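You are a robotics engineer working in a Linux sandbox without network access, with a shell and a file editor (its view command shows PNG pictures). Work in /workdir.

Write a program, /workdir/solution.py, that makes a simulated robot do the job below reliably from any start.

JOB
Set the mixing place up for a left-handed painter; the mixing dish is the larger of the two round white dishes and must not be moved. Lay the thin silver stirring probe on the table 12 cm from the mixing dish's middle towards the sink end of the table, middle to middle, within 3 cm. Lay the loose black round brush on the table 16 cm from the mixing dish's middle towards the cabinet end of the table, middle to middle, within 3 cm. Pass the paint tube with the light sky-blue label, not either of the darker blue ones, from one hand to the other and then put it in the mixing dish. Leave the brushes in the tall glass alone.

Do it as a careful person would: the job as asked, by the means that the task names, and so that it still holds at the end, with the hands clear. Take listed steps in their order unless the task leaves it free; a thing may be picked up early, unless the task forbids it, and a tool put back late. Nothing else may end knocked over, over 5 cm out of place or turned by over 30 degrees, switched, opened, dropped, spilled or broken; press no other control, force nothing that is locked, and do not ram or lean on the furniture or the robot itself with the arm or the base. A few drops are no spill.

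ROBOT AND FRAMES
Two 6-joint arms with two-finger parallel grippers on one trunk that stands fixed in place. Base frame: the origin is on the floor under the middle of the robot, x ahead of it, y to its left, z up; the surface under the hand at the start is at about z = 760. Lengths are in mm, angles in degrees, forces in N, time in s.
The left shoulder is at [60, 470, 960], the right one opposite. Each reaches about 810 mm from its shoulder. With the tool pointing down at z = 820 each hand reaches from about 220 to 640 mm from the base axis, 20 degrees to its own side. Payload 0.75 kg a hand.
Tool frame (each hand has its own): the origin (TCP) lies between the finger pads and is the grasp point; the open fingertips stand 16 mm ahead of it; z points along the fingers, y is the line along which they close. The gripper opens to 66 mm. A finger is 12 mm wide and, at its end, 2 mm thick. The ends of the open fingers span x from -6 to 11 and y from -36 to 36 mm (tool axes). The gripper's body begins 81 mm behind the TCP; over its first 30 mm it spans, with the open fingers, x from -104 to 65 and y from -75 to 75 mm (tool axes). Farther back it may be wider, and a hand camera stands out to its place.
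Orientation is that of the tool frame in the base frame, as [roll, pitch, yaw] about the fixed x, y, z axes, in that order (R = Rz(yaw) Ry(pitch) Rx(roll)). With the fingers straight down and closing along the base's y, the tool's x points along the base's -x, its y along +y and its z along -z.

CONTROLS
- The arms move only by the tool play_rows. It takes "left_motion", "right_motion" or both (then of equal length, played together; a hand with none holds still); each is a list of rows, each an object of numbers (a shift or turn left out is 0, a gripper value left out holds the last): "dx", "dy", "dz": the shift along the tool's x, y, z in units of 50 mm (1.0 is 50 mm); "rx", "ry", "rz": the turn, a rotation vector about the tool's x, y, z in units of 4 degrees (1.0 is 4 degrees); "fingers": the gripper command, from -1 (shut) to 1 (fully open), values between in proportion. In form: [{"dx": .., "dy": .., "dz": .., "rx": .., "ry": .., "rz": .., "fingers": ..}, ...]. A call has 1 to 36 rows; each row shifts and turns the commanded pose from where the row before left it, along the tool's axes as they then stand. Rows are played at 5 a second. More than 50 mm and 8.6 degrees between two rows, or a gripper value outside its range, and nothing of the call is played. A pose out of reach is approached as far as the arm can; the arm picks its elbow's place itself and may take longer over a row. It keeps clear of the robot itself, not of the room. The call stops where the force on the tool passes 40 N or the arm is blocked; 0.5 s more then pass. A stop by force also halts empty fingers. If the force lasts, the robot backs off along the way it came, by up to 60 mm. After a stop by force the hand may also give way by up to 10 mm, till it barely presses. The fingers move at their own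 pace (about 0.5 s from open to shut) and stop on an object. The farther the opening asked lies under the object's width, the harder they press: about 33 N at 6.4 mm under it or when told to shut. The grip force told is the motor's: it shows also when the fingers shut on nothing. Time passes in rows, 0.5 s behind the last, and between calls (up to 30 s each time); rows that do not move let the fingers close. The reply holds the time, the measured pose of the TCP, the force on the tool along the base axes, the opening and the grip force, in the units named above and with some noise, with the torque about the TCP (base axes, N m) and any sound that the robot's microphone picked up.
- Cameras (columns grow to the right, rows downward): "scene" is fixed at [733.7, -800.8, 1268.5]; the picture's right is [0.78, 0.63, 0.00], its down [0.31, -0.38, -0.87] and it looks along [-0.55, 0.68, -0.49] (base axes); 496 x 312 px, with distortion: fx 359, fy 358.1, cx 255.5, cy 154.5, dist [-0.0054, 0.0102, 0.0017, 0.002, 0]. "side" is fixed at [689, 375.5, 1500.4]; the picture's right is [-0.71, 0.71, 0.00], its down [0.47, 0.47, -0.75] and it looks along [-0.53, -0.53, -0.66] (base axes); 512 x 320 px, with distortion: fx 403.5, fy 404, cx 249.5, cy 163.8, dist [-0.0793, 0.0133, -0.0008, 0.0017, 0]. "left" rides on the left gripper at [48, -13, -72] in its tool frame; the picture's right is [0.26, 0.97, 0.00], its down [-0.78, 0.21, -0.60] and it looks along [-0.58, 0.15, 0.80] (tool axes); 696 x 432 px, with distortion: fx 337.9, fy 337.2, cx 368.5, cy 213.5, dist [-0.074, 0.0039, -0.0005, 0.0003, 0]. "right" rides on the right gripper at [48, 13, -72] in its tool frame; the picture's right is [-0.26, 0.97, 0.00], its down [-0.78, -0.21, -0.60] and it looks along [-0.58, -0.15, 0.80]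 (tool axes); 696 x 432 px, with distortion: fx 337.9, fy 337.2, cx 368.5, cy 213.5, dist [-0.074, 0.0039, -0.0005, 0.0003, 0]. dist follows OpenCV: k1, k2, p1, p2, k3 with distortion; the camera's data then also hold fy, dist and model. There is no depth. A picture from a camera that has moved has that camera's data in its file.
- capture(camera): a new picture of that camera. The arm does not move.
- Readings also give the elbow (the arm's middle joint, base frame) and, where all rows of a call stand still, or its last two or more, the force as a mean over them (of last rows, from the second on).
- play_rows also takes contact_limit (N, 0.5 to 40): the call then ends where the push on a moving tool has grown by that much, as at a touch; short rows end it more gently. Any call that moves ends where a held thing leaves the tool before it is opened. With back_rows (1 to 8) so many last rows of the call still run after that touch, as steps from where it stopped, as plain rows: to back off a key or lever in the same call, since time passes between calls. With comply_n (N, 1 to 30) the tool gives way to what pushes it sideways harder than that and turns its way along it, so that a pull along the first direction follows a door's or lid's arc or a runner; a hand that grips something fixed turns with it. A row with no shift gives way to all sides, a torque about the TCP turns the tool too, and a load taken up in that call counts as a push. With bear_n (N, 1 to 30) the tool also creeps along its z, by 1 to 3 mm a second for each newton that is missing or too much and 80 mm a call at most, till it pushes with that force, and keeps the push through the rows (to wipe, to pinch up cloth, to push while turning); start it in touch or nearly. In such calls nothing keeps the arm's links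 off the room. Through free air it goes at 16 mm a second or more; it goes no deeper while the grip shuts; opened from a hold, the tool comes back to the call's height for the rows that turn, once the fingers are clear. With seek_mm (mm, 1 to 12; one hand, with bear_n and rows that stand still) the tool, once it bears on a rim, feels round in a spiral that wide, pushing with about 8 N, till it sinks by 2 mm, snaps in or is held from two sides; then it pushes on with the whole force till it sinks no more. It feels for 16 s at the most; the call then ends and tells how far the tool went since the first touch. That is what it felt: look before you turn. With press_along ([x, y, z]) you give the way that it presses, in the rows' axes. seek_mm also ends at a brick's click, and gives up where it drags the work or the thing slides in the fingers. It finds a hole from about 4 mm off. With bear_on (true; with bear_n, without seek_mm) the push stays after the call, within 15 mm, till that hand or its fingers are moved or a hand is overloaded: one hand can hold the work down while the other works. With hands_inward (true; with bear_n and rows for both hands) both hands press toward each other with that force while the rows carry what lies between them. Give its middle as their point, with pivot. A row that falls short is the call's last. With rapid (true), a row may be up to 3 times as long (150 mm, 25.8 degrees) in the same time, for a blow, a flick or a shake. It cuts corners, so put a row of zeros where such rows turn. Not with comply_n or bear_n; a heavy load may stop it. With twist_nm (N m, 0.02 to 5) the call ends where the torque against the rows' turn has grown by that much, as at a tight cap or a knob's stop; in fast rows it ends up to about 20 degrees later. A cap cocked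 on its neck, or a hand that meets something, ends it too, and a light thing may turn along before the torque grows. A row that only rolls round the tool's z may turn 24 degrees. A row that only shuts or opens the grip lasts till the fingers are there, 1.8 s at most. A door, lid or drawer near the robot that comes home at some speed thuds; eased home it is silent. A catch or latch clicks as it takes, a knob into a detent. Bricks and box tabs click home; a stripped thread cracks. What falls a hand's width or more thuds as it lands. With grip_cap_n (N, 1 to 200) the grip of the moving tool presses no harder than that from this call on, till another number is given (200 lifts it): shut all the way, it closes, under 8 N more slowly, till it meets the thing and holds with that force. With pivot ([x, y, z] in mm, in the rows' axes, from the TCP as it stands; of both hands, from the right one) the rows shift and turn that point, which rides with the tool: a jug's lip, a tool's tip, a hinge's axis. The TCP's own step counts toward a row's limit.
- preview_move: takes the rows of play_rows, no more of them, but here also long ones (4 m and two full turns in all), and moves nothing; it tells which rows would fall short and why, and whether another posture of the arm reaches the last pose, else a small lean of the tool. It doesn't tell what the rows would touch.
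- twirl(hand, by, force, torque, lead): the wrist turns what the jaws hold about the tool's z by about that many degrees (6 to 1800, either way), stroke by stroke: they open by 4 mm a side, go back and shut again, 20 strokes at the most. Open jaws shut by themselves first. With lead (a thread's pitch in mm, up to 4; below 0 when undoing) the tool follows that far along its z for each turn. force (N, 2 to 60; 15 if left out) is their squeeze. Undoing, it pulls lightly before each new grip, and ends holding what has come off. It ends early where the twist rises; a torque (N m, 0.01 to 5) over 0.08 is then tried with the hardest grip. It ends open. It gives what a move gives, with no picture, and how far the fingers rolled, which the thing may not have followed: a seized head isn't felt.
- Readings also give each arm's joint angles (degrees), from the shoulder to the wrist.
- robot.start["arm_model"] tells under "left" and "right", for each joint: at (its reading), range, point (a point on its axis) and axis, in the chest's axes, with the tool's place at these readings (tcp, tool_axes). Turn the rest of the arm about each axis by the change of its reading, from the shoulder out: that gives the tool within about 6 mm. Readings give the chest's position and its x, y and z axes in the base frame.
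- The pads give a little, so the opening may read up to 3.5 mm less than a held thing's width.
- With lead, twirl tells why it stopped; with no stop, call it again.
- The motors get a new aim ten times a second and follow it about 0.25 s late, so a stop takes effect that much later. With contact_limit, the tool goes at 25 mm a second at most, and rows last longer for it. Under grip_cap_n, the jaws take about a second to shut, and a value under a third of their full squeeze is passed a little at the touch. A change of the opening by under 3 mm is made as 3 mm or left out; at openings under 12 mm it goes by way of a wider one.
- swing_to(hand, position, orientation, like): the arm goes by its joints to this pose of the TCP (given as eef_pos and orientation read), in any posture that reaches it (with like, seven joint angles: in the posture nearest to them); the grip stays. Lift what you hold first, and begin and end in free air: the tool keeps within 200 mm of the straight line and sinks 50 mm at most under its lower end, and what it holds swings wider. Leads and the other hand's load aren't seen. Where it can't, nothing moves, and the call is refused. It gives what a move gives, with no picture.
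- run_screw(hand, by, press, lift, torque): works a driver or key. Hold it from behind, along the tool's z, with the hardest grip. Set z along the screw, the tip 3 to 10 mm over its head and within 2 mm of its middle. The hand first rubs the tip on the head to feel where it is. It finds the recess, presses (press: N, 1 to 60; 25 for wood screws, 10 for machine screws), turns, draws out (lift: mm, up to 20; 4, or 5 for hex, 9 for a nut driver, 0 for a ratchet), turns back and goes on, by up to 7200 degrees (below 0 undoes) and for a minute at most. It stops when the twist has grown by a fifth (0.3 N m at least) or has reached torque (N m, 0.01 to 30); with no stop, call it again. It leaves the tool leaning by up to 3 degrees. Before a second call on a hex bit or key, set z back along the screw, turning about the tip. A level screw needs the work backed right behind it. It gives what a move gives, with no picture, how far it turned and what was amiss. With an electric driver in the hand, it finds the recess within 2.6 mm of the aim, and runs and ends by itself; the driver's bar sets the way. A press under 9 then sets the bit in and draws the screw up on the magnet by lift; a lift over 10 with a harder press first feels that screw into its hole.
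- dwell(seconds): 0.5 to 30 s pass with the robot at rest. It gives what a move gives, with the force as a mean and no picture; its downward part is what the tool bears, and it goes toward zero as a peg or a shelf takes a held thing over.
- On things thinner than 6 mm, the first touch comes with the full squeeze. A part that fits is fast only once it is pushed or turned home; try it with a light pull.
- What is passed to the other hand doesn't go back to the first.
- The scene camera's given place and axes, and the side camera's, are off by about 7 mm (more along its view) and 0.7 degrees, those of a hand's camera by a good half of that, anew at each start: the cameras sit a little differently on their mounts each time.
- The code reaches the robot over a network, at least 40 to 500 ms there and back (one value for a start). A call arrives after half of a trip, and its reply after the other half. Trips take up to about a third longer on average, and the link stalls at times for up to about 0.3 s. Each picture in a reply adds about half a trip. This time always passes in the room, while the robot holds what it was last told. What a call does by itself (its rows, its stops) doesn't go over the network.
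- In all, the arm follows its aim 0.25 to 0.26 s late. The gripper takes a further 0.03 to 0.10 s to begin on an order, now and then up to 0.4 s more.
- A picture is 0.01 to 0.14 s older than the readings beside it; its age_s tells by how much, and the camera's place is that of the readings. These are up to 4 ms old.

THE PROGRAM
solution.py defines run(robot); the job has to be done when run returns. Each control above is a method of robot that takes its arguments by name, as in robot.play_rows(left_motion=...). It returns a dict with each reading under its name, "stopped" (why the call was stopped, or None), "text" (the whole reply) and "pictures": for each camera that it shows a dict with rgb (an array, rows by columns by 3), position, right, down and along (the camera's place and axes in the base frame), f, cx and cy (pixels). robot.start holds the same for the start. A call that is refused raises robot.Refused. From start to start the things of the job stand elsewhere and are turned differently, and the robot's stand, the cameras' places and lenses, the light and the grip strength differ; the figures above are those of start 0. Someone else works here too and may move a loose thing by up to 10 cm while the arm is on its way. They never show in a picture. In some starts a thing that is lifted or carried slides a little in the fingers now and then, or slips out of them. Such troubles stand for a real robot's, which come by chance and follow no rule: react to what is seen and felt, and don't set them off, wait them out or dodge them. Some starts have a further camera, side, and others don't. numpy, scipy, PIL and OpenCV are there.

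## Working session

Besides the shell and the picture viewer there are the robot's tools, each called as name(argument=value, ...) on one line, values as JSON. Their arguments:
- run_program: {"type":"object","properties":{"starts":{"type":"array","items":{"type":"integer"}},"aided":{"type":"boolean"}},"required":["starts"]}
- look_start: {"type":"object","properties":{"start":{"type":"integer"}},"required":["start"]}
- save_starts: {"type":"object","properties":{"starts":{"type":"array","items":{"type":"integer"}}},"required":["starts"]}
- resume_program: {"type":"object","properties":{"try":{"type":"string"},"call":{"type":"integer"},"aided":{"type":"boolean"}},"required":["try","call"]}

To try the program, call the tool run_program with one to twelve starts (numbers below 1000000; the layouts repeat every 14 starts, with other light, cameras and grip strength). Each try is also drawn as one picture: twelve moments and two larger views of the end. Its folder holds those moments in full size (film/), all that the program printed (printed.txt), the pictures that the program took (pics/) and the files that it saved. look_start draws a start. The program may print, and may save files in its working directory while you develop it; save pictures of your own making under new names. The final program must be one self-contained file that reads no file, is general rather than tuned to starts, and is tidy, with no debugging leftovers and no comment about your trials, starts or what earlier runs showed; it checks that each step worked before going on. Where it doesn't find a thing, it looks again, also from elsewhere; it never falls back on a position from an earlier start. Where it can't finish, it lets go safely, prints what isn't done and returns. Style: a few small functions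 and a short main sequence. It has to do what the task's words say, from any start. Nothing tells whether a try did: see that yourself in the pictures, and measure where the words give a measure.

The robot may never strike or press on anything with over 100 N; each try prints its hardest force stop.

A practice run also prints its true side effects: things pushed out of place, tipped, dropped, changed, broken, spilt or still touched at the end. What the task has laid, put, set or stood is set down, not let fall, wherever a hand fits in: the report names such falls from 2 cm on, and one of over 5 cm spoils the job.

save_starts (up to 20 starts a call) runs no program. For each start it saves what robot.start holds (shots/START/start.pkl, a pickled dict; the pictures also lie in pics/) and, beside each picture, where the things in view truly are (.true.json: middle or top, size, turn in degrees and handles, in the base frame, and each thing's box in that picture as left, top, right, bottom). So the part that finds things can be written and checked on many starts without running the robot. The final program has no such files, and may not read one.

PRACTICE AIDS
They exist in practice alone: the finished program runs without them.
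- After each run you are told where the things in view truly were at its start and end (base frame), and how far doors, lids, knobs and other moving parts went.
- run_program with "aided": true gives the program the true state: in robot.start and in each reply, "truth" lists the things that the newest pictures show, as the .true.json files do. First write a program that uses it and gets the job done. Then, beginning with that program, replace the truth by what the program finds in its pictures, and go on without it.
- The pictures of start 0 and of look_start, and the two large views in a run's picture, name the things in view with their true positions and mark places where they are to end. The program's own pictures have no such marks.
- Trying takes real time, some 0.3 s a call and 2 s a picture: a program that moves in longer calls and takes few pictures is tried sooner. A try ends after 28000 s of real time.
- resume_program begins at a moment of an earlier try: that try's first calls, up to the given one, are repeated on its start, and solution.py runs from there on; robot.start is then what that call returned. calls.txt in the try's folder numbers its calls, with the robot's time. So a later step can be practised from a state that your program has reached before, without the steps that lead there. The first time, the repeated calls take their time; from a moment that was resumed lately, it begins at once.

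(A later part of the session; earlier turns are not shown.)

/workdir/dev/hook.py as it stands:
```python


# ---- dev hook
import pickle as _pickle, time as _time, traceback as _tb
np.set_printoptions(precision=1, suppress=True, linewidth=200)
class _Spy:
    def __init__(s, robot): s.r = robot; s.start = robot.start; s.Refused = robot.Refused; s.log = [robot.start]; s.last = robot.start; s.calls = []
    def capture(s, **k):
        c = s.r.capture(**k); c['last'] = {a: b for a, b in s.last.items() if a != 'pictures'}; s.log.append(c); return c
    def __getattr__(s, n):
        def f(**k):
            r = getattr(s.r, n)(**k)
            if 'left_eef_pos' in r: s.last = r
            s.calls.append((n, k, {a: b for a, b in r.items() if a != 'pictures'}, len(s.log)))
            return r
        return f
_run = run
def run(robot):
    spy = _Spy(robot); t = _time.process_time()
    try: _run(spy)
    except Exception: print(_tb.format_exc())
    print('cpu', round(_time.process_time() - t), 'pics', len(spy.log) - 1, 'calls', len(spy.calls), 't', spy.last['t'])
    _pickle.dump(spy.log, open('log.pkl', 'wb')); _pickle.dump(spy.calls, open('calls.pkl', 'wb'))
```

```bash
cd /workdir && ls -la . src dev runs && cat build.sh && wc -l src/*.py dev/*.py && cat src/a_head.py src/b_view.py
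```

```text
.:
total 92
drwxr-xr-x  9 agent agent  4096 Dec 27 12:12 .
drwxr-xr-x 22 root  root   4096 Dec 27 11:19 ..
-rwxr-xr-x  1 agent agent   274 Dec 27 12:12 build.sh
drwxr-xr-x  2 agent agent  4096 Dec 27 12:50 dev
drwxr-xr-x  2 agent agent  4096 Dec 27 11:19 pics
drwxr-xr-x 19 agent agent  4096 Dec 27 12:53 runs
drwxr-xr-x 22 agent agent  4096 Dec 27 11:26 shots
-rw-r--r--  1 agent agent 50201 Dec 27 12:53 solution.py
drwxr-xr-x  2 agent agent  4096 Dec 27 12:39 src
drwxr-xr-x  3 agent agent  4096 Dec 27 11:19 start0
drwxr-xr-x  2 agent agent  4096 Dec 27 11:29 view

dev:
total 124
drwxr-xr-x 2 agent agent 4096 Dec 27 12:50 .
drwxr-xr-x 9 agent agent 4096 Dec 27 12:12 ..
-rw-r--r-- 1 agent agent 4498 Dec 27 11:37 ba.py
-rw-r--r-- 1 agent agent  761 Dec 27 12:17 cache.py
-rw-r--r-- 1 agent agent  774 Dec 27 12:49 calls.py
-rw-r--r-- 1 agent agent 2202 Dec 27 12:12 collect.py
-rw-r--r-- 1 agent agent 1591 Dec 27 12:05 crops.py
-rw-r--r-- 1 agent agent  623 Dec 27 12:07 f2.py
-rw-r--r-- 1 agent agent  373 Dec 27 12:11 f3.py
-rw-r--r-- 1 agent agent 1774 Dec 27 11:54 fing.py
-rw-r--r-- 1 agent agent  629 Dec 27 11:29 geo.py
-rw-r--r-- 1 agent agent 1072 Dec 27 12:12 hook.py
-rw-r--r-- 1 agent agent 1155 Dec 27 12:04 hyp.py
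-rw-r--r-- 1 agent agent  925 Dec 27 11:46 ik1.py
-rw-r--r-- 1 agent agent 1206 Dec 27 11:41 kin.py
-rw-r--r-- 1 agent agent  245 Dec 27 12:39 main1.py
-rw-r--r-- 1 agent agent 2593 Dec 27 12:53 main2.py
-rw-r--r-- 1 agent agent  627 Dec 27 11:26 mont.py
-rw-r--r-- 1 agent agent  487 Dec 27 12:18 mos.py
-rw-r--r-- 1 agent agent 1126 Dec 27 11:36 o1.py
-rw-r--r-- 1 agent agent 2422 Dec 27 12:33 off.py
-rw-r--r-- 1 agent agent  814 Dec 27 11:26 summ.py
-rw-r--r-- 1 agent agent 1059 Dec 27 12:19 t1.py
-rw-r--r-- 1 agent agent  741 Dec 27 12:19 t2.py
-rw-r--r-- 1 agent agent  618 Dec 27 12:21 t3.py
-rw-r--r-- 1 agent agent 1753 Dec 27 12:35 t4.py
-rw-r--r-- 1 agent agent  469 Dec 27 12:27 t5.py
-rw-r--r-- 1 agent agent  643 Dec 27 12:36 t6.py
-rw-r--r-- 1 agent agent  831 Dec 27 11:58 tex.py
-rw-r--r-- 1 agent agent 1535 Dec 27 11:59 tex2.py

runs:
total 76
drwxr-xr-x 19 agent agent 4096 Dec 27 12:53 .
drwxr-xr-x  9 agent agent 4096 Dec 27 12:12 ..
drwxr-xr-x  4 agent agent 4096 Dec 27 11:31 002_start1
drwxr-xr-x  4 agent agent 4096 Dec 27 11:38 003_start1
drwxr-xr-x  4 agent agent 4096 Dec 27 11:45 004_start2
drwxr-xr-x  4 agent agent 4096 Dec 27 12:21 005_start16
drwxr-xr-x  4 agent agent 4096 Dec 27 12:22 005_start3
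drwxr-xr-x  4 agent agent 4096 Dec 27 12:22 005_start8
drwxr-xr-x  4 agent agent 4096 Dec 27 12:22 005_start9
drwxr-xr-x  4 agent agent 4096 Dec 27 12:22 006_start20
drwxr-xr-x  4 agent agent 4096 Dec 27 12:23 006_start21
drwxr-xr-x  4 agent agent 4096 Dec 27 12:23 006_start22
drwxr-xr-x  4 agent agent 4096 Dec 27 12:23 006_start23
drwxr-xr-x  4 agent agent 4096 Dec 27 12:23 006_start24
drwxr-xr-x  4 agent agent 4096 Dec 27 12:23 006_start25
drwxr-xr-x  4 agent agent 4096 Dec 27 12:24 006_start26
drwxr-xr-x  4 agent agent 4096 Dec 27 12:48 007_start27
drwxr-xr-x  4 agent agent 4096 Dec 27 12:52 008_start28
drwxr-xr-x  4 agent agent 4096 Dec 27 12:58 009_start28

src:
total 64
drwxr-xr-x 2 agent agent  4096 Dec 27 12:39 .
drwxr-xr-x 9 agent agent  4096 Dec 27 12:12 ..
-rw-r--r-- 1 agent agent  4465 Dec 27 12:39 a_head.py
-rw-r--r-- 1 agent agent 11979 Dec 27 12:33 b_view.py
-rw-r--r-- 1 agent agent  8092 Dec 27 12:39 c_find.py
-rw-r--r-- 1 agent agent  5539 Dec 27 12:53 d_arm.py
-rw-r--r-- 1 agent agent  7403 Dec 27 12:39 e_cell.py
-rw-r--r-- 1 agent agent  9058 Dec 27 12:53 f_handle.py
#!/bin/bash
# usage: build.sh [final|dev|<file>]
cd /workdir
case "$1" in
 final) cat src/*.py > solution.py;;
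 dev) cat src/*.py dev/hook.py > solution.py;;
 *) cat src/*.py "$1" dev/hook.py > solution.py;;
esac
python -c "import ast;ast.parse(open('solution.py').read())"
  106 src/a_head.py
  232 src/b_view.py
  143 src/c_find.py
  113 src/d_arm.py
  148 src/e_cell.py
  202 src/f_handle.py
   83 dev/ba.py
   17 dev/cache.py
   10 dev/calls.py
   39 dev/collect.py
   23 dev/crops.py
   14 dev/f2.py
    9 dev/f3.py
   37 dev/fing.py
   12 dev/geo.py
   23 dev/hook.py
   21 dev/hyp.py
   18 dev/ik1.py
   22 dev/kin.py
    7 dev/main1.py
   62 dev/main2.py
   13 dev/mont.py
   10 dev/mos.py
   19 dev/o1.py
   36 dev/off.py
   11 dev/summ.py
   18 dev/t1.py
   11 dev/t2.py
   10 dev/t3.py
   27 dev/t4.py
    9 dev/t5.py
   11 dev/t6.py
   16 dev/tex.py
   29 dev/tex2.py
 1561 total
"""Set the mixing place up for a left-handed painter.

The mottled mat serves as a calibration target: every hand picture is registered on it, which gives
the true pose of the hand. Things are found in top-down warps of those pictures.
Lengths are in mm, angles in degrees, and all poses are true poses in the base frame.
"""
from collections import namedtuple
from functools import lru_cache
from itertools import product

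import cv2
import numpy as np
from scipy import fft
from scipy.optimize import least_squares, minimize
from scipy.spatial.transform import Rotation

TABLE = 760.0
TIP = 16.0                                   # fingertips ahead of the TCP
OPEN = 66.0
FINGERTIP = np.array([3.5, 0.0, TIP])        # the middle of the fingers' ends, in the tool's axes
WORKPLACE = np.array([[205.0, -720.0], [640.0, 280.0]])
UP = np.array([0.0, 0.0, 1.0])
SINKWARD = np.array([0.0, 1.0])              # the sink is on the robot's left, the cabinet on its right


def log(*words): print(*[round(float(w), 2) if isinstance(w, (float, np.floating)) else w for w in words])  # DBG
class Trouble(Exception):
    """A step did not work."""


# ---------------------------------------------------------------- geometry

def turn(vector):
    return Rotation.from_rotvec(vector, degrees=True).as_matrix()


def turn_of(matrix):
    return Rotation.from_matrix(matrix).as_rotvec(degrees=True)


def heading(angle):
    return np.array([np.cos(np.radians(angle)), np.sin(np.radians(angle))])


def bearing(vector):
    return np.degrees(np.arctan2(vector[1], vector[0]))


def wrap(angle):
    return (angle + 180) % 360 - 180


def attitude(yaw=0.0, tilt=0.0, spin=0.0):
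    """Tool axes: fingers down, raised by tilt towards the heading yaw, then spun about themselves."""
    return turn([0, 0, yaw]) @ turn([0, -tilt, 0]) @ np.diag([-1.0, 1.0, -1.0]) @ turn([0, 0, spin])


class Chain:
    """Kinematics of one arm."""

    JOINTS = [0, 1, 3, 4, 5, 6]

    def __init__(self, model, chest):
        self.zero, self.limits, points, axes = (
            np.array(model[key], float)[self.JOINTS] for key in ("at", "range", "point", "axis"))
        self.points = points + chest
        self.axes = axes / np.linalg.norm(axes, axis=1, keepdims=True)
        self.tcp = np.array(model["tcp"]) + chest
        self.tool = Rotation.from_matrix(np.transpose(model["tool_axes"])).as_matrix()
        self.shoulder = self.points[1]
        self.hand_length = np.linalg.norm(self.tcp - self.points[4])

    def forward(self, joints):
        """Position, axes and Jacobian (mm and degrees per degree) of the tool."""
        rot, shift, axes, points = np.eye(3), np.zeros(3), [], []
        for axis, point, step in zip(self.axes, self.points, turn(self.axes * (joints - self.zero)[:, None])):
            axes.append(rot @ axis)
            points.append(rot @ point + shift)
            shift, rot = shift + rot @ (point - step @ point), rot @ step
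        tcp = rot @ self.tcp + shift
        return tcp, rot @ self.tool, np.vstack([np.radians(np.cross(axes, tcp - points)).T, np.transpose(axes)])

    def stretch(self, position, axes):
        """Distance from the shoulder to the wrist."""
        return np.linalg.norm(position - self.hand_length * axes[:, 2] - self.shoulder)

    def inverse(self, position, axes):
        """Joint angles for a pose, with the elbow up and the wrist bent downwards, or None."""
        if self.stretch(position, axes) > 600:
            return None
        azimuth = bearing(position - self.hand_length * axes[:, 2] - self.shoulder)
        joints = np.array([azimuth * self.axes[0, 2], 10.0, 90.0, 0.0, 80.0, 0.0])
        start, first, _ = self.forward(joints)
        swing = np.cross(first[:, 2], axes[:, 2])
        swing *= np.degrees(np.arccos(np.clip(first[:, 2] @ axes[:, 2], -1, 1))) / (np.linalg.norm(swing) + 1e-9)
        spin = turn_of((turn(swing) @ first).T @ axes)
        for part in np.minimum(np.arange(1, 13) / 8, 1):
            now, now_axes, jacobian = self.forward(joints)
            aim = turn(swing * part) @ first @ turn(spin * part)
            miss = np.r_[start + part * (position - start) - now, turn_of(aim @ now_axes.T)]
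            joints = joints + np.linalg.lstsq(jacobian, miss, rcond=None)[0]
        joints[5] = wrap(joints[5])
        within = np.all((joints > self.limits[:, 0] + 4) & (joints < self.limits[:, 1] - 4))
        return joints if within and np.abs(miss).max() < 0.5 else None


# ---------------------------------------------------------------- pictures

MAT_COLOUR = np.array([41.0, 100.0, 104.0], np.float32)     # every picture is balanced to show the mat like this


def saturation(rgb):
    """How teal each pixel is; shadows leave this unchanged."""
    level = (rgb[..., 1] + rgb[..., 2]) / 2
    return (level - rgb[..., 0]) / (level + 2)


def grow(mask, radius):
    disc = cv2.getStructuringElement(cv2.MORPH_ELLIPSE, (2 * radius + 1, 2 * radius + 1))
    return cv2.dilate(mask.astype(np.uint8), disc) > 0


def smooth(image, sigma, weight=None):
    if weight is None:
        return cv2.GaussianBlur(image.astype(np.float32), (0, 0), sigma)
    return smooth(image * weight, sigma) / (smooth(weight, sigma) + 1e-6)


def plane(corner, shape, step, z):
    """Points of a level grid: rows run along x, columns along y."""
    rows, columns = np.indices(shape, np.float32)
    return np.dstack([corner[0] + step * rows, corner[1] + step * columns, np.full(shape, z, np.float32)])


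def camera_axes(picture):
    return Rotation.from_matrix(np.transpose([picture["right"], picture["down"], picture["along"]])).as_matrix()


@lru_cache(maxsize=12)
def balanced(view):
    rgb = smooth(view.picture["rgb"], 0.7)
    likely = (saturation(rgb) > 0.4) & (rgb[..., 1] > 35)
    return rgb * MAT_COLOUR / np.median(rgb[likely], axis=0) if likely.mean() > 0.03 else rgb


def tealness(view):
    """1 on the mat, 0 on grey things."""
    return saturation(smooth(balanced(view), 1.0)) / saturation(MAT_COLOUR)


class View:
    """A hand picture with the error of the hand's pose as read (shift of the TCP and turn about it)."""

    def __init__(self, arm, picture):
        self.arm, self.picture, self.joints = arm, picture, arm.joints()
        self.jacobian, self.given = arm.chain.forward(self.joints)[2], camera_axes(picture)
        self.tool = self.given @ arm.camera_axes.T
        self.tcp = picture["position"] - self.tool @ arm.camera_place
        self.error, self.texture, self.fingers = np.zeros(6), None, None
        if arm.gap() < OPEN - 3:
            self.fingers = grow(~grow((tealness(self) > 0.5) | (balanced(self)[..., 1] > 80), 3), 6)

    def camera(self):
        rot = turn(self.error[3:])
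        lever = self.picture["position"] + self.tool @ self.arm.mount - self.tcp
        return self.tcp + self.error[:3] + rot @ lever, rot @ self.given

    def lens(self, points):
        """Pixels of points given in the camera's axes."""
        picture = self.picture
        k1, k2, p1, p2 = picture["dist"][:4]
        x, y = np.moveaxis(points[..., :2] / np.maximum(points[..., 2:], 1e-3), -1, 0)
        x, y = np.clip(x, -1.6, 1.6), np.clip(y, -1.6, 1.6)
        r2 = x * x + y * y
        gain = 1 + k1 * r2 + k2 * r2 * r2
        u = (x * gain + 2 * p1 * x * y + p2 * (r2 + 2 * x * x)) * picture["f"] + picture["cx"]
        v = (y * gain + 2 * p2 * x * y + p1 * (r2 + 2 * y * y)) * picture["fy"] + picture["cy"]
        return np.stack([u, v], -1).astype(np.float32)

    def pixels(self, points):
        place, axes = self.camera()
        return self.lens((points - place) @ axes)

    def warp(self, points, *images):
        """Sample images at a grid of points; the first result marks the points that are well seen."""
        place, _ = self.camera()
        pixels = self.pixels(points)
        fingers = self.arm.fingers if self.fingers is None else self.fingers
        seen = cv2.remap((~fingers).astype(np.float32), pixels, None, cv2.INTER_LINEAR) > 0.99
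        seen &= np.linalg.norm(points - place, axis=-1) < 2.4 * (place[2] - points[..., 2])
        return [seen] + [cv2.remap(image, pixels, None, cv2.INTER_LINEAR) for image in images]


def calibrate_fingers(arm, views):
    """Find the open fingers in the pictures, and from their tips the camera's place on the hand."""
    scenery = np.percentile([np.maximum(tealness(v), (balanced(v)[..., 1] - 50) / 80) for v in views], 70, axis=0)
    view = views[0]
    corners = np.array([[8.7, -OPEN / 2, TIP - 1], [8.7, OPEN / 2, TIP - 1]])
    in_camera = lambda shift: (corners - shift - arm.camera_place) @ arm.camera_axes
    fingers, tips = np.zeros(scenery.shape, bool), []
    for side, (u, v) in zip((-1, 1), view.lens(in_camera(np.zeros(3))).astype(int)):
        root = np.s_[v + 40:v + 90, u + 60 * side - 25:u + 60 * side + 25]
        shade = np.percentile(scenery[root], 40)
        labels = cv2.connectedComponents(grow(~grow(scenery > 0.6 * max(shade, 0) + 0.45, 1), 1).astype(np.uint8))[1]
        finger = labels == np.bincount(labels[root].ravel(), labels[root].ravel() > 0).argmax()
        rows, columns = np.nonzero(finger)
        pointing = -side * columns * (0.6 if side == arm.side else 1.0) - rows
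        pointing[np.hypot(columns - u, rows - v) > 75] = -np.inf
        best = pointing >= pointing.max() - 1.5
        tips.append([columns[best].mean(), rows[best].mean()])
        fingers |= finger
    misfit = lambda shift: np.r_[(view.lens(in_camera(shift)) - tips).ravel(), shift / 8]
    fit = least_squares(misfit, np.full(3, 0.5), diff_step=0.05)
    arm.mount, arm.fingers = fit.x, grow(fingers, 4)
    return np.abs(fit.fun).max() < 6 and np.abs(fit.x).max() < 10


# ---------------------------------------------------------------- true poses, from the mat's mottling

Texture = namedtuple("Texture", "image mat error camera")


class Atlas:
    """All hand pictures, registered on each other, and what they tell about the arms' errors."""

    STEP = 2.0
    GRID = plane((160, -860), (360, 640), STEP, TABLE)
    JOINT_SPREAD = np.array([0.9, 0.4, 0.4, 3.0, 1.8, 1.8])
    SMOOTH_SPREAD = np.array([1.5, 1.5, 1.5, 0.25, 0.25, 0.25])
    LOOSE_SPREAD = np.array([0.7, 0.7, 0.7, 0.12, 0.12, 0.12])

    def __init__(self):
        self.views, self.links, self.weights = [], {}, np.zeros(0)
        self.prior = np.zeros((0, 0))

    def covariance(self, arm, joints, jacobian):
        """Of the pose error at a posture with that of every view: joint offsets plus a smooth rest."""
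        blocks = [np.zeros((6, 0))]
        for view in self.views:
            near = np.exp(-0.5 * np.sum(((joints - view.joints) / [40, 30, 40, 60, 50, 120]) ** 2))
            block = jacobian * self.JOINT_SPREAD ** 2 @ view.jacobian.T + np.diag(near * self.SMOOTH_SPREAD ** 2)
            blocks.append(block * (view.arm is arm))
        return np.hstack(blocks)

    def error(self, arm, joints):
        return self.covariance(arm, joints, arm.chain.forward(joints)[2]) @ self.weights

    def mottling(self, view):
        """The mat's texture seen from above, where it is visible, and the camera pose that was assumed."""
        if view.texture is None or np.abs((view.error - view.texture.error) / self.SMOOTH_SPREAD).max() > 1.2:
            teal, (_, green, blue) = tealness(view), cv2.split(balanced(view))
            tint = smooth(blue / (green + 1), 1.5) - MAT_COLOUR[2] / MAT_COLOUR[1]
            other = (teal < 0.68) | (green < 22) | (np.abs(tint) > 0.15)
            seen, teal, mat = view.warp(self.GRID, teal, (~grow(other, 4)).astype(np.float32))
            mat = (seen & (mat > 0.99)).astype(np.float32)
            image = np.clip(smooth(teal, 1, mat) - smooth(teal, 5, mat), -0.06, 0.06) * mat
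            view.texture = Texture(image, mat, view.error, view.camera())
        return view.texture

    def match(self, first, second, reach, half=13):
        """Pairs of points where patches of two textures agree with one homography."""
        cover = np.minimum(*(cv2.blur(texture.mat, (2 * half + 1,) * 2) for texture in (first, second)))
        padded = np.pad(second.image, reach)
        pairs = []
        for i, j in np.argwhere(cover[half:-half:half, half:-half:half] > 0.7) * half:
            size = 2 * half + 1
            fit = cv2.matchTemplate(padded[i:i + size + 2 * reach, j:j + size + 2 * reach],
                                    first.image[i:i + size, j:j + size], cv2.TM_CCOEFF_NORMED)
            _, peak, _, (column, row) = cv2.minMaxLoc(fit)
            if peak > 0.55 and 0 < min(row, column) and max(row, column) < 2 * reach:
                low, high = fit[[row - 1, row], [column, column - 1]], fit[[row + 1, row], [column, column + 1]]
                shift = np.array([row, column]) - reach + (low - high) / (2 * (low + high - 2 * peak) - 1e-9)
                point = self.GRID[i + half, j + half]
                pairs.append([point, point + np.r_[shift * self.STEP, 0]])
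        if len(pairs) < 7:
            return None
        pairs = np.array(pairs)
        _, agree = cv2.findHomography(pairs[:, 0, :2].copy(), pairs[:, 1, :2].copy(), cv2.RANSAC, 2.0)
        return pairs[agree[:, 0] > 0] if agree is not None and agree.sum() >= 7 else None

    def link(self, index, reach):
        """Match one view with the earlier ones that share the most mat with it."""
        mine = self.mottling(self.views[index])
        shared = [np.vdot(mine.mat, other.texture.mat) for other in self.views[:index]]
        for other in np.argsort(shared)[::-1][:4]:
            theirs = self.mottling(self.views[other])
            pairs = self.match(mine, theirs, reach)
            self.links.pop((index, other), None)
            if pairs is not None:
                self.links[index, other] = [(pairs[:, k] - place) @ axes
                                            for k, (place, axes) in enumerate((mine.camera, theirs.camera))]

    @staticmethod
    def landing(view, camera, rays):
        """Where rays meet the table, and the derivatives of that and of the camera's height by the error."""
        place, axes = camera
        rays = rays @ axes.T
        points = place + rays * (TABLE - place[2]) / rays[:, 2:]
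        levers = np.vstack([points, place]) - view.tcp - view.error[:3]
        spins = np.radians(np.cross(np.eye(3), levers[:, None])).transpose(0, 2, 1)
        motion = np.concatenate([np.broadcast_to(np.eye(3), spins.shape), spins], axis=2)
        slope = motion[:-1, :2] - (rays[:, :2] / rays[:, 2:])[:, :, None] * motion[:-1, 2:]
        return points[:, :2].ravel(), slope.reshape(-1, 6), motion[-1, 2]

    def adjust(self):
        """Gauss-Newton steps on the errors of all views."""
        stiffness = np.linalg.inv(self.prior)
        errors = np.concatenate([view.error for view in self.views])
        for tolerance in (50, 10, 3, 2):
            normal, gradient = stiffness.copy(), stiffness @ errors
            cameras = [view.camera() for view in self.views]
            for pair, rays in self.links.items():
                (a, slope_a, rise_a), (b, slope_b, rise_b) = (
                    self.landing(self.views[k], cameras[k], ray) for k, ray in zip(pair, rays))
                height = sum(cameras[k][0][2] - TABLE for k in pair)
                noise = height / 600
                miss = (a - b) / noise
                slope = np.hstack([slope_a, -slope_b]) / noise - np.outer(miss, np.r_[rise_a, rise_b]) / height
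                trusted = slope.T / (1 + (miss / tolerance) ** 2)
                cells = np.concatenate([np.arange(6) + 6 * k for k in pair])
                normal[np.ix_(cells, cells)] += trusted @ slope
                gradient[cells] += trusted @ miss
            errors = errors - np.linalg.solve(normal, gradient)
            for view, error in zip(self.views, errors.reshape(-1, 6)):
                view.error = error
        self.weights = stiffness @ errors

    def add(self, view):
        view.error = self.error(view.arm, view.joints)
        known = sum(self.views[index].arm is view.arm for index in {pair[0] for pair in self.links})
        self.views.append(view)
        row = self.covariance(view.arm, view.joints, view.jacobian)
        self.prior = np.block([[self.prior, row[:, :-6].T], [row[:, :-6], row[:, -6:] + np.diag(self.LOOSE_SPREAD ** 2)]])
        for reach in (32, 10, 4) if known < 3 else (10, 4):
            self.link(len(self.views) - 1, reach)
            self.adjust()
```

```bash
cd /workdir && cat src/c_find.py src/d_arm.py
```

```text
# ---------------------------------------------------------------- finding things

MAT, WOOD, DARK, LIGHT, SKY = range(5)


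def ramp(value, low, high):
    return np.clip((value - low) / (high - low), 0, 1)


@lru_cache(maxsize=12)
def colours(view):
    """For each pixel, its shares in the five kinds of colour."""
    red, green, blue = cv2.split(balanced(view) + 1)
    hue = (green - red) / np.maximum(blue - red, 1)
    sky = ramp(hue, 0.35, 0.5) * ramp(hue, 0.84, 0.76) * ramp(1 - red / blue, 0.12, 0.24) * ramp(blue, 60, 90)
    teal = saturation(balanced(view))
    nearby = np.clip(cv2.morphologyEx(smooth(teal, 2), cv2.MORPH_CLOSE, np.ones((25, 25))), 0.3, 0.62)
    mat = ramp(teal / nearby, 0.5, 0.8) * ramp(green, 15, 30) * ramp(hue, 0.4, 0.6) * (1 - sky)
    wood = ramp(blue / red, 0.84, 0.72) * ramp(red, 35, 55) * (1 - sky - mat)
    light = ramp(green, 45, 85) * (1 - sky - mat - wood)
    return [mat, wood, 1 - sky - mat - wood - light, light, sky]


def mosaic(views, corner, shape, step, z):
    """The colours on a level grid, each point from the nearest view that shows it; all zero where none does."""
    grid = plane(corner, shape, step, z)
    result, nearest = np.zeros((*shape, 5), np.float32), np.full(shape, np.inf)
    for view in views:
        seen, *shares = view.warp(grid, *colours(view))
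        distance = np.linalg.norm(grid - view.camera()[0], axis=-1)
        better = seen & (distance < nearest)
        result[better], nearest[better] = np.dstack(shares)[better], distance[better]
    return result


Place = namedtuple("Place", "middle angle")
Fit = namedtuple("Fit", "place misfit seen")


def spread(place, points):
    """Points given along and across a place, on the table."""
    ahead = heading(place.angle)
    return place.middle + np.asarray(points) @ [ahead, [-ahead[1], ahead[0]]]


class Thing:
    """How a thing looks from above, and where and how widely it is gripped.

    The outline gives half widths along the thing. Each stretch of it has a weight, and tells how badly
    each kind of colour fits there (0 to 1; kinds left out do not fit at all).
    """

    UNSEEN = 0.25

    def __init__(self, name, height, outline, stretches, tolerance, grips=(), opening=0):
        self.name, self.z, self.tolerance, self.grips, self.opening = name, TABLE + height, tolerance, grips, opening
        self.outline = np.transpose(outline)
        self.half_length, self.half_width = self.outline.max(axis=1)
        self.radius = int(self.half_length) + 12
        along, across = np.indices((2 * self.radius + 1,) * 2) - self.radius
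        inside = (np.abs(across) <= self.half_width_at(along)) & (np.abs(along) <= self.half_length)
        parts = [(inside & (along >= low) & (along < high), weight, fits) for low, high, weight, fits in stretches]
        parts.append((grow(inside, 9) & ~grow(inside, 2), 0.75, {MAT: 0, WOOD: 0.15, DARK: 0.5}))
        parts.append(((np.abs(across) <= 2) & (np.abs(along) > self.half_length + 1), 0.25, {MAT: 0, WOOD: 0}))
        self.costs = np.zeros((*inside.shape, 5), np.float32)
        for mask, weight, fits in parts:
            self.costs[mask] += np.array([fits.get(kind, 1) - self.UNSEEN for kind in range(5)]) * weight / mask.sum()
        used = self.costs.any(axis=2)
        self.points, self.point_costs = np.c_[along[used], across[used]], self.costs[used]

    def half_width_at(self, along):
        return np.interp(along, *self.outline)

    def border(self, place):
        along = np.linspace(-self.half_length, self.half_length, 25)
        across = self.half_width_at(along)
        return spread(place, np.c_[np.r_[along, along[::-1]], np.r_[across, -across[::-1]]])

    def rough_places(self, image, corner, step, count=3):
        """The places where the look fits best, at any angle."""
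        size = 2 * int(self.radius / step) + 1
        shape = [cv2.getOptimalDFTSize(side + size) for side in image.shape[:2]]
        spectrum = fft.rfft2(image, shape, axes=(0, 1))
        costs = cv2.GaussianBlur(self.costs, (0, 0), step / 2) * step ** 2
        best, angles = np.zeros(image.shape[:2], np.float32), np.zeros(image.shape[:2])
        for angle in np.arange(0, 360, 360 if self.half_length == self.half_width else 360 / self.half_length):
            transform = cv2.getRotationMatrix2D((self.radius,) * 2, angle + 180, 1 / step)
            kernel = cv2.warpAffine(costs, transform + [0, 0, size // 2 - self.radius], (size, size))
            cost = fft.irfft2((spectrum * fft.rfft2(kernel, shape, axes=(0, 1))).sum(axis=2), shape)
            cost = cost[size // 2:, size // 2:][:best.shape[0], :best.shape[1]]
            angles[cost < best], best = angle, np.minimum(best, cost)
        places, margin = [], int(self.radius / step)
        best[:margin], best[-margin:], best[:, :margin], best[:, -margin:] = 1, 1, 1, 1
        for _ in range(count):
            cell = np.unravel_index(best.argmin(), best.shape)
            places.append(Place(corner + step * np.array(cell), angles[cell]))
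            cv2.circle(best, cell[::-1], int(25 / step), 1.0, -1)
        return places

    def fit(self, views, place, z=None):
        """Refine a place; also gives the misfit (0 to 2) of what is seen of the thing, and the share seen."""
        corner = place.middle - self.radius - 15
        image = mosaic(views, corner, (2 * self.radius + 31,) * 2, 1.0, z or self.z)
        layers = [smooth(image[..., kind], 0.8) for kind in range(5)]

        moved = lambda change: Place(place.middle + change[:2], wrap(place.angle + change[2] * 57 / self.half_length))

        def sample(change):
            cells = spread(moved(change), self.points) - corner
            return np.hstack([cv2.remap(layer, cells[:, None, ::-1].astype(np.float32), None, cv2.INTER_LINEAR)
                              for layer in layers])

        best = minimize(lambda change: np.vdot(sample(change), self.point_costs), np.zeros(3), method="Nelder-Mead",
                        options={"initial_simplex": np.vstack([np.zeros(3), 3 * np.eye(3)]), "xatol": 0.15, "fatol": 1e-3})
        seen = sample(best.x).sum(axis=1) @ np.ptp(self.point_costs, axis=1) / 2
        return Fit(moved(best.x), best.fun / max(seen, 1e-3) + 2 * self.UNSEEN, seen)

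    def find(self, views, low, high, share=0.85, step=2.5):
        """The thing's place within a rectangle of the table, or None."""
        low, high = np.maximum(low, WORKPLACE[0]), np.minimum(high, WORKPLACE[1])
        corner = low - self.radius
        image = mosaic(views, corner, tuple(((high + self.radius - corner) / step).astype(int)), step, self.z)
        image[..., MAT] += 1 - image.sum(axis=2)
        fits = [self.fit(views, Place(place.middle, place.angle + flip))
                for place in self.rough_places(image, corner, step) for flip in (0, 180)]
        self.fits = fits  # DBG
        fits = [fit for fit in fits if fit.seen > share and fit.misfit < self.tolerance]
        return min(fits, key=lambda fit: fit.misfit).place if fits else None


DISH = Thing("mixing dish", 25, [(52 * np.cos(angle), 52 * np.sin(angle)) for angle in np.linspace(np.pi, 0, 41)],
             [(-53, 53, 1.0, {LIGHT: 0, SKY: 0})], tolerance=0.4)
PROBE = Thing("stirring probe", 3.5, [(-70, 2.5), (20, 2.5), (30, 1), (70, 0.5)],
              [(-70, 25, 0.8, {LIGHT: 0, SKY: 0.2, DARK: 0.7}), (25, 71, 0.2, {LIGHT: 0, SKY: 0.2, DARK: 0.7})],
              tolerance=0.35, grips=(-10, -22, 4, -34, -46, -58), opening=30)
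BRUSH = Thing("round brush", 4, [(-91, 1.2), (-20, 3.2), (45, 3.5), (80, 3), (91, 1)],
              [(-91, 42, 0.7, {DARK: 0, LIGHT: 0.6}), (44, 72, 0.15, {LIGHT: 0}), (74, 92, 0.15, {WOOD: 0, LIGHT: 0.2})],
              tolerance=0.38, grips=(5, 18, -10, 30, -25, -40), opening=30)
TUBE = Thing("sky-blue tube", 8, [(-40, 14.5), (-36, 14.5), (-25, 12), (0, 10.5), (25, 9.5), (27, 6), (32, 6), (33, 8), (40, 8)],
             [(-40, 0, 0.5, {LIGHT: 0, SKY: 0.7}), (13, 24, 0.35, {SKY: 0, LIGHT: 0.8}), (26, 41, 0.15, {LIGHT: 0, DARK: 0.3})],
             tolerance=0.5, grips=(16, -18), opening=46)


# ---------------------------------------------------------------- arms

class Arm:
    """One arm, moved to true poses."""

    def __init__(self, robot, name, atlas, readings):
        self.robot, self.name, self.atlas, self.readings = robot, name, atlas, readings
        self.side = 1 if name == "left" else -1
        self.chain = Chain(robot.start["arm_model"][name], np.array(robot.start["chest position"]))
        picture, (position, axes) = robot.start["pictures"][name], self.read_pose()
        self.camera_place, self.camera_axes = (picture["position"] - position) @ axes, axes.T @ camera_axes(picture)
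        self.mount, self.fingers, self.load = np.zeros(3), None, None

    def read(self, key):
        return np.array(self.readings[f"{self.name}_{key}"], float)

    def joints(self):
        return self.read("joint angles")[Chain.JOINTS]

    def read_pose(self):
        return self.read("eef_pos"), Rotation.from_euler("xyz", self.read("orientation"), degrees=True).as_matrix()

    def pose(self):
        (position, axes), error = self.read_pose(), self.atlas.error(self, self.joints())
        return position + error[:3], turn(error[3:]) @ axes

    def gap(self):
        return float(self.read("finger_gap"))

    def reaches(self, position, axes):
        return self.chain.inverse(position, axes) is not None

    def rows(self, position, axes, step=45.0, swivel=8.0):
        """Rows along a straight line, on which the wrist turns the way that its joints allow."""
        start, first = self.read_pose()
        now, goal = self.joints(), self.chain.inverse(position, axes)
        if goal is None:
            raise Trouble(f"the {self.name} hand cannot reach {np.round(position)}")
        error = self.atlas.error(self, goal)
        position, axes = position - error[:3], turn(-error[3:]) @ axes
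        natural = lambda part: self.chain.forward(now + part * (goal - now))[1]
        early, late = turn_of(first @ natural(0).T), turn_of(axes @ natural(1).T)
        count = int(np.linalg.norm(position - start) / step) + 1
        while True:
            path = [turn(early + part * (late - early)) @ natural(part) for part in np.linspace(0, 1, count + 1)]
            turns = np.array([turn_of(a.T @ b) for a, b in zip(path, path[1:])])
            sharpest = np.linalg.norm(turns, axis=1).max()
            if sharpest <= swivel:
                break
            count = int(count * sharpest / swivel) + 1
        shifts = [(position - start) @ frame / count for frame in path[:-1]]
        return [dict(zip(("dx", "dy", "dz", "rx", "ry", "rz"), map(float, np.r_[shift / 50, spin / 4])))
                for shift, spin in zip(shifts, turns)]

    def play(self, rows, **options):
        """Play rows; returns why they were stopped, if they were."""
        for first in range(0, len(rows), 36):
            self.readings.update(self.robot.play_rows(**{f"{self.name}_motion": rows[first:first + 36]}, **options))
            if self.readings["stopped"]:
                log("stopped", self.name, self.readings["stopped"], self.pose()[0])  # DBG
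                return self.readings["stopped"]
        return None

    def may_go(self, position, axes):
        """Whether the robot's own body leaves room for this move."""
        rows = self.rows(position, axes)
        return "fall short" not in self.robot.preview_move(**{f"{self.name}_motion": rows[:36]})["text"]

    def miss(self, position, axes):
        now, now_axes = self.pose()
        return max(np.linalg.norm(position - now), 2 * np.linalg.norm(turn_of(axes @ now_axes.T)))

    def move(self, position, axes, within=25.0, step=45.0):
        """Go to a pose, and correct for the arm's trailing until it is near enough."""
        for _ in range(4):
            if self.miss(position, axes) < within:
                return
            stopped = self.play(self.rows(position, axes, step))
            if stopped:
                raise Trouble(f"the {self.name} hand was stopped: {stopped}")
        if self.miss(position, axes) > within + 8:
            raise Trouble(f"the {self.name} hand does not get to {np.round(position)}")

    def rise(self, height):
        """Lift the fingertips straight up to at least this height over the table."""
        position, axes = self.pose()
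        rise = TABLE + height - (position + axes @ FINGERTIP)[2]
        if rise > 0:
            self.move(position + (rise + 4) * UP, axes, within=6, step=25)

    def approach(self, position, axes, near, way=UP, free=28.0):
        """Come onto a pose from one way, slowly and guarded at the end; tells whether it got that near."""
        self.move(position + free * way, axes, within=4, step=15)
        left = np.inf
        for _ in range(3):
            self.play(self.rows(position, axes, step=5), contact_limit=18)
            before, left = left, (self.pose()[0] - position) @ way
            log("   approach", self.name, self.pose()[0] - position, self.read("ft_force"))  # DBG
            if left < near or before - left < 1.5:
                break
        if not self.readings["stopped"]:
            ease = way @ self.pose()[1] * np.clip(left + 2, 0, 7) / 50
            self.play([dict(zip(("dx", "dy", "dz"), map(float, ease)))])
            log("   eased", self.pose()[0] - position, self.read("ft_force"))  # DBG
        return left < near

    def open(self, gap):
        self.play([{"fingers": 2 * gap / OPEN - 1}])

    def snap(self):
        return View(self, self.robot.capture(camera=self.name)["pictures"][self.name])
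```

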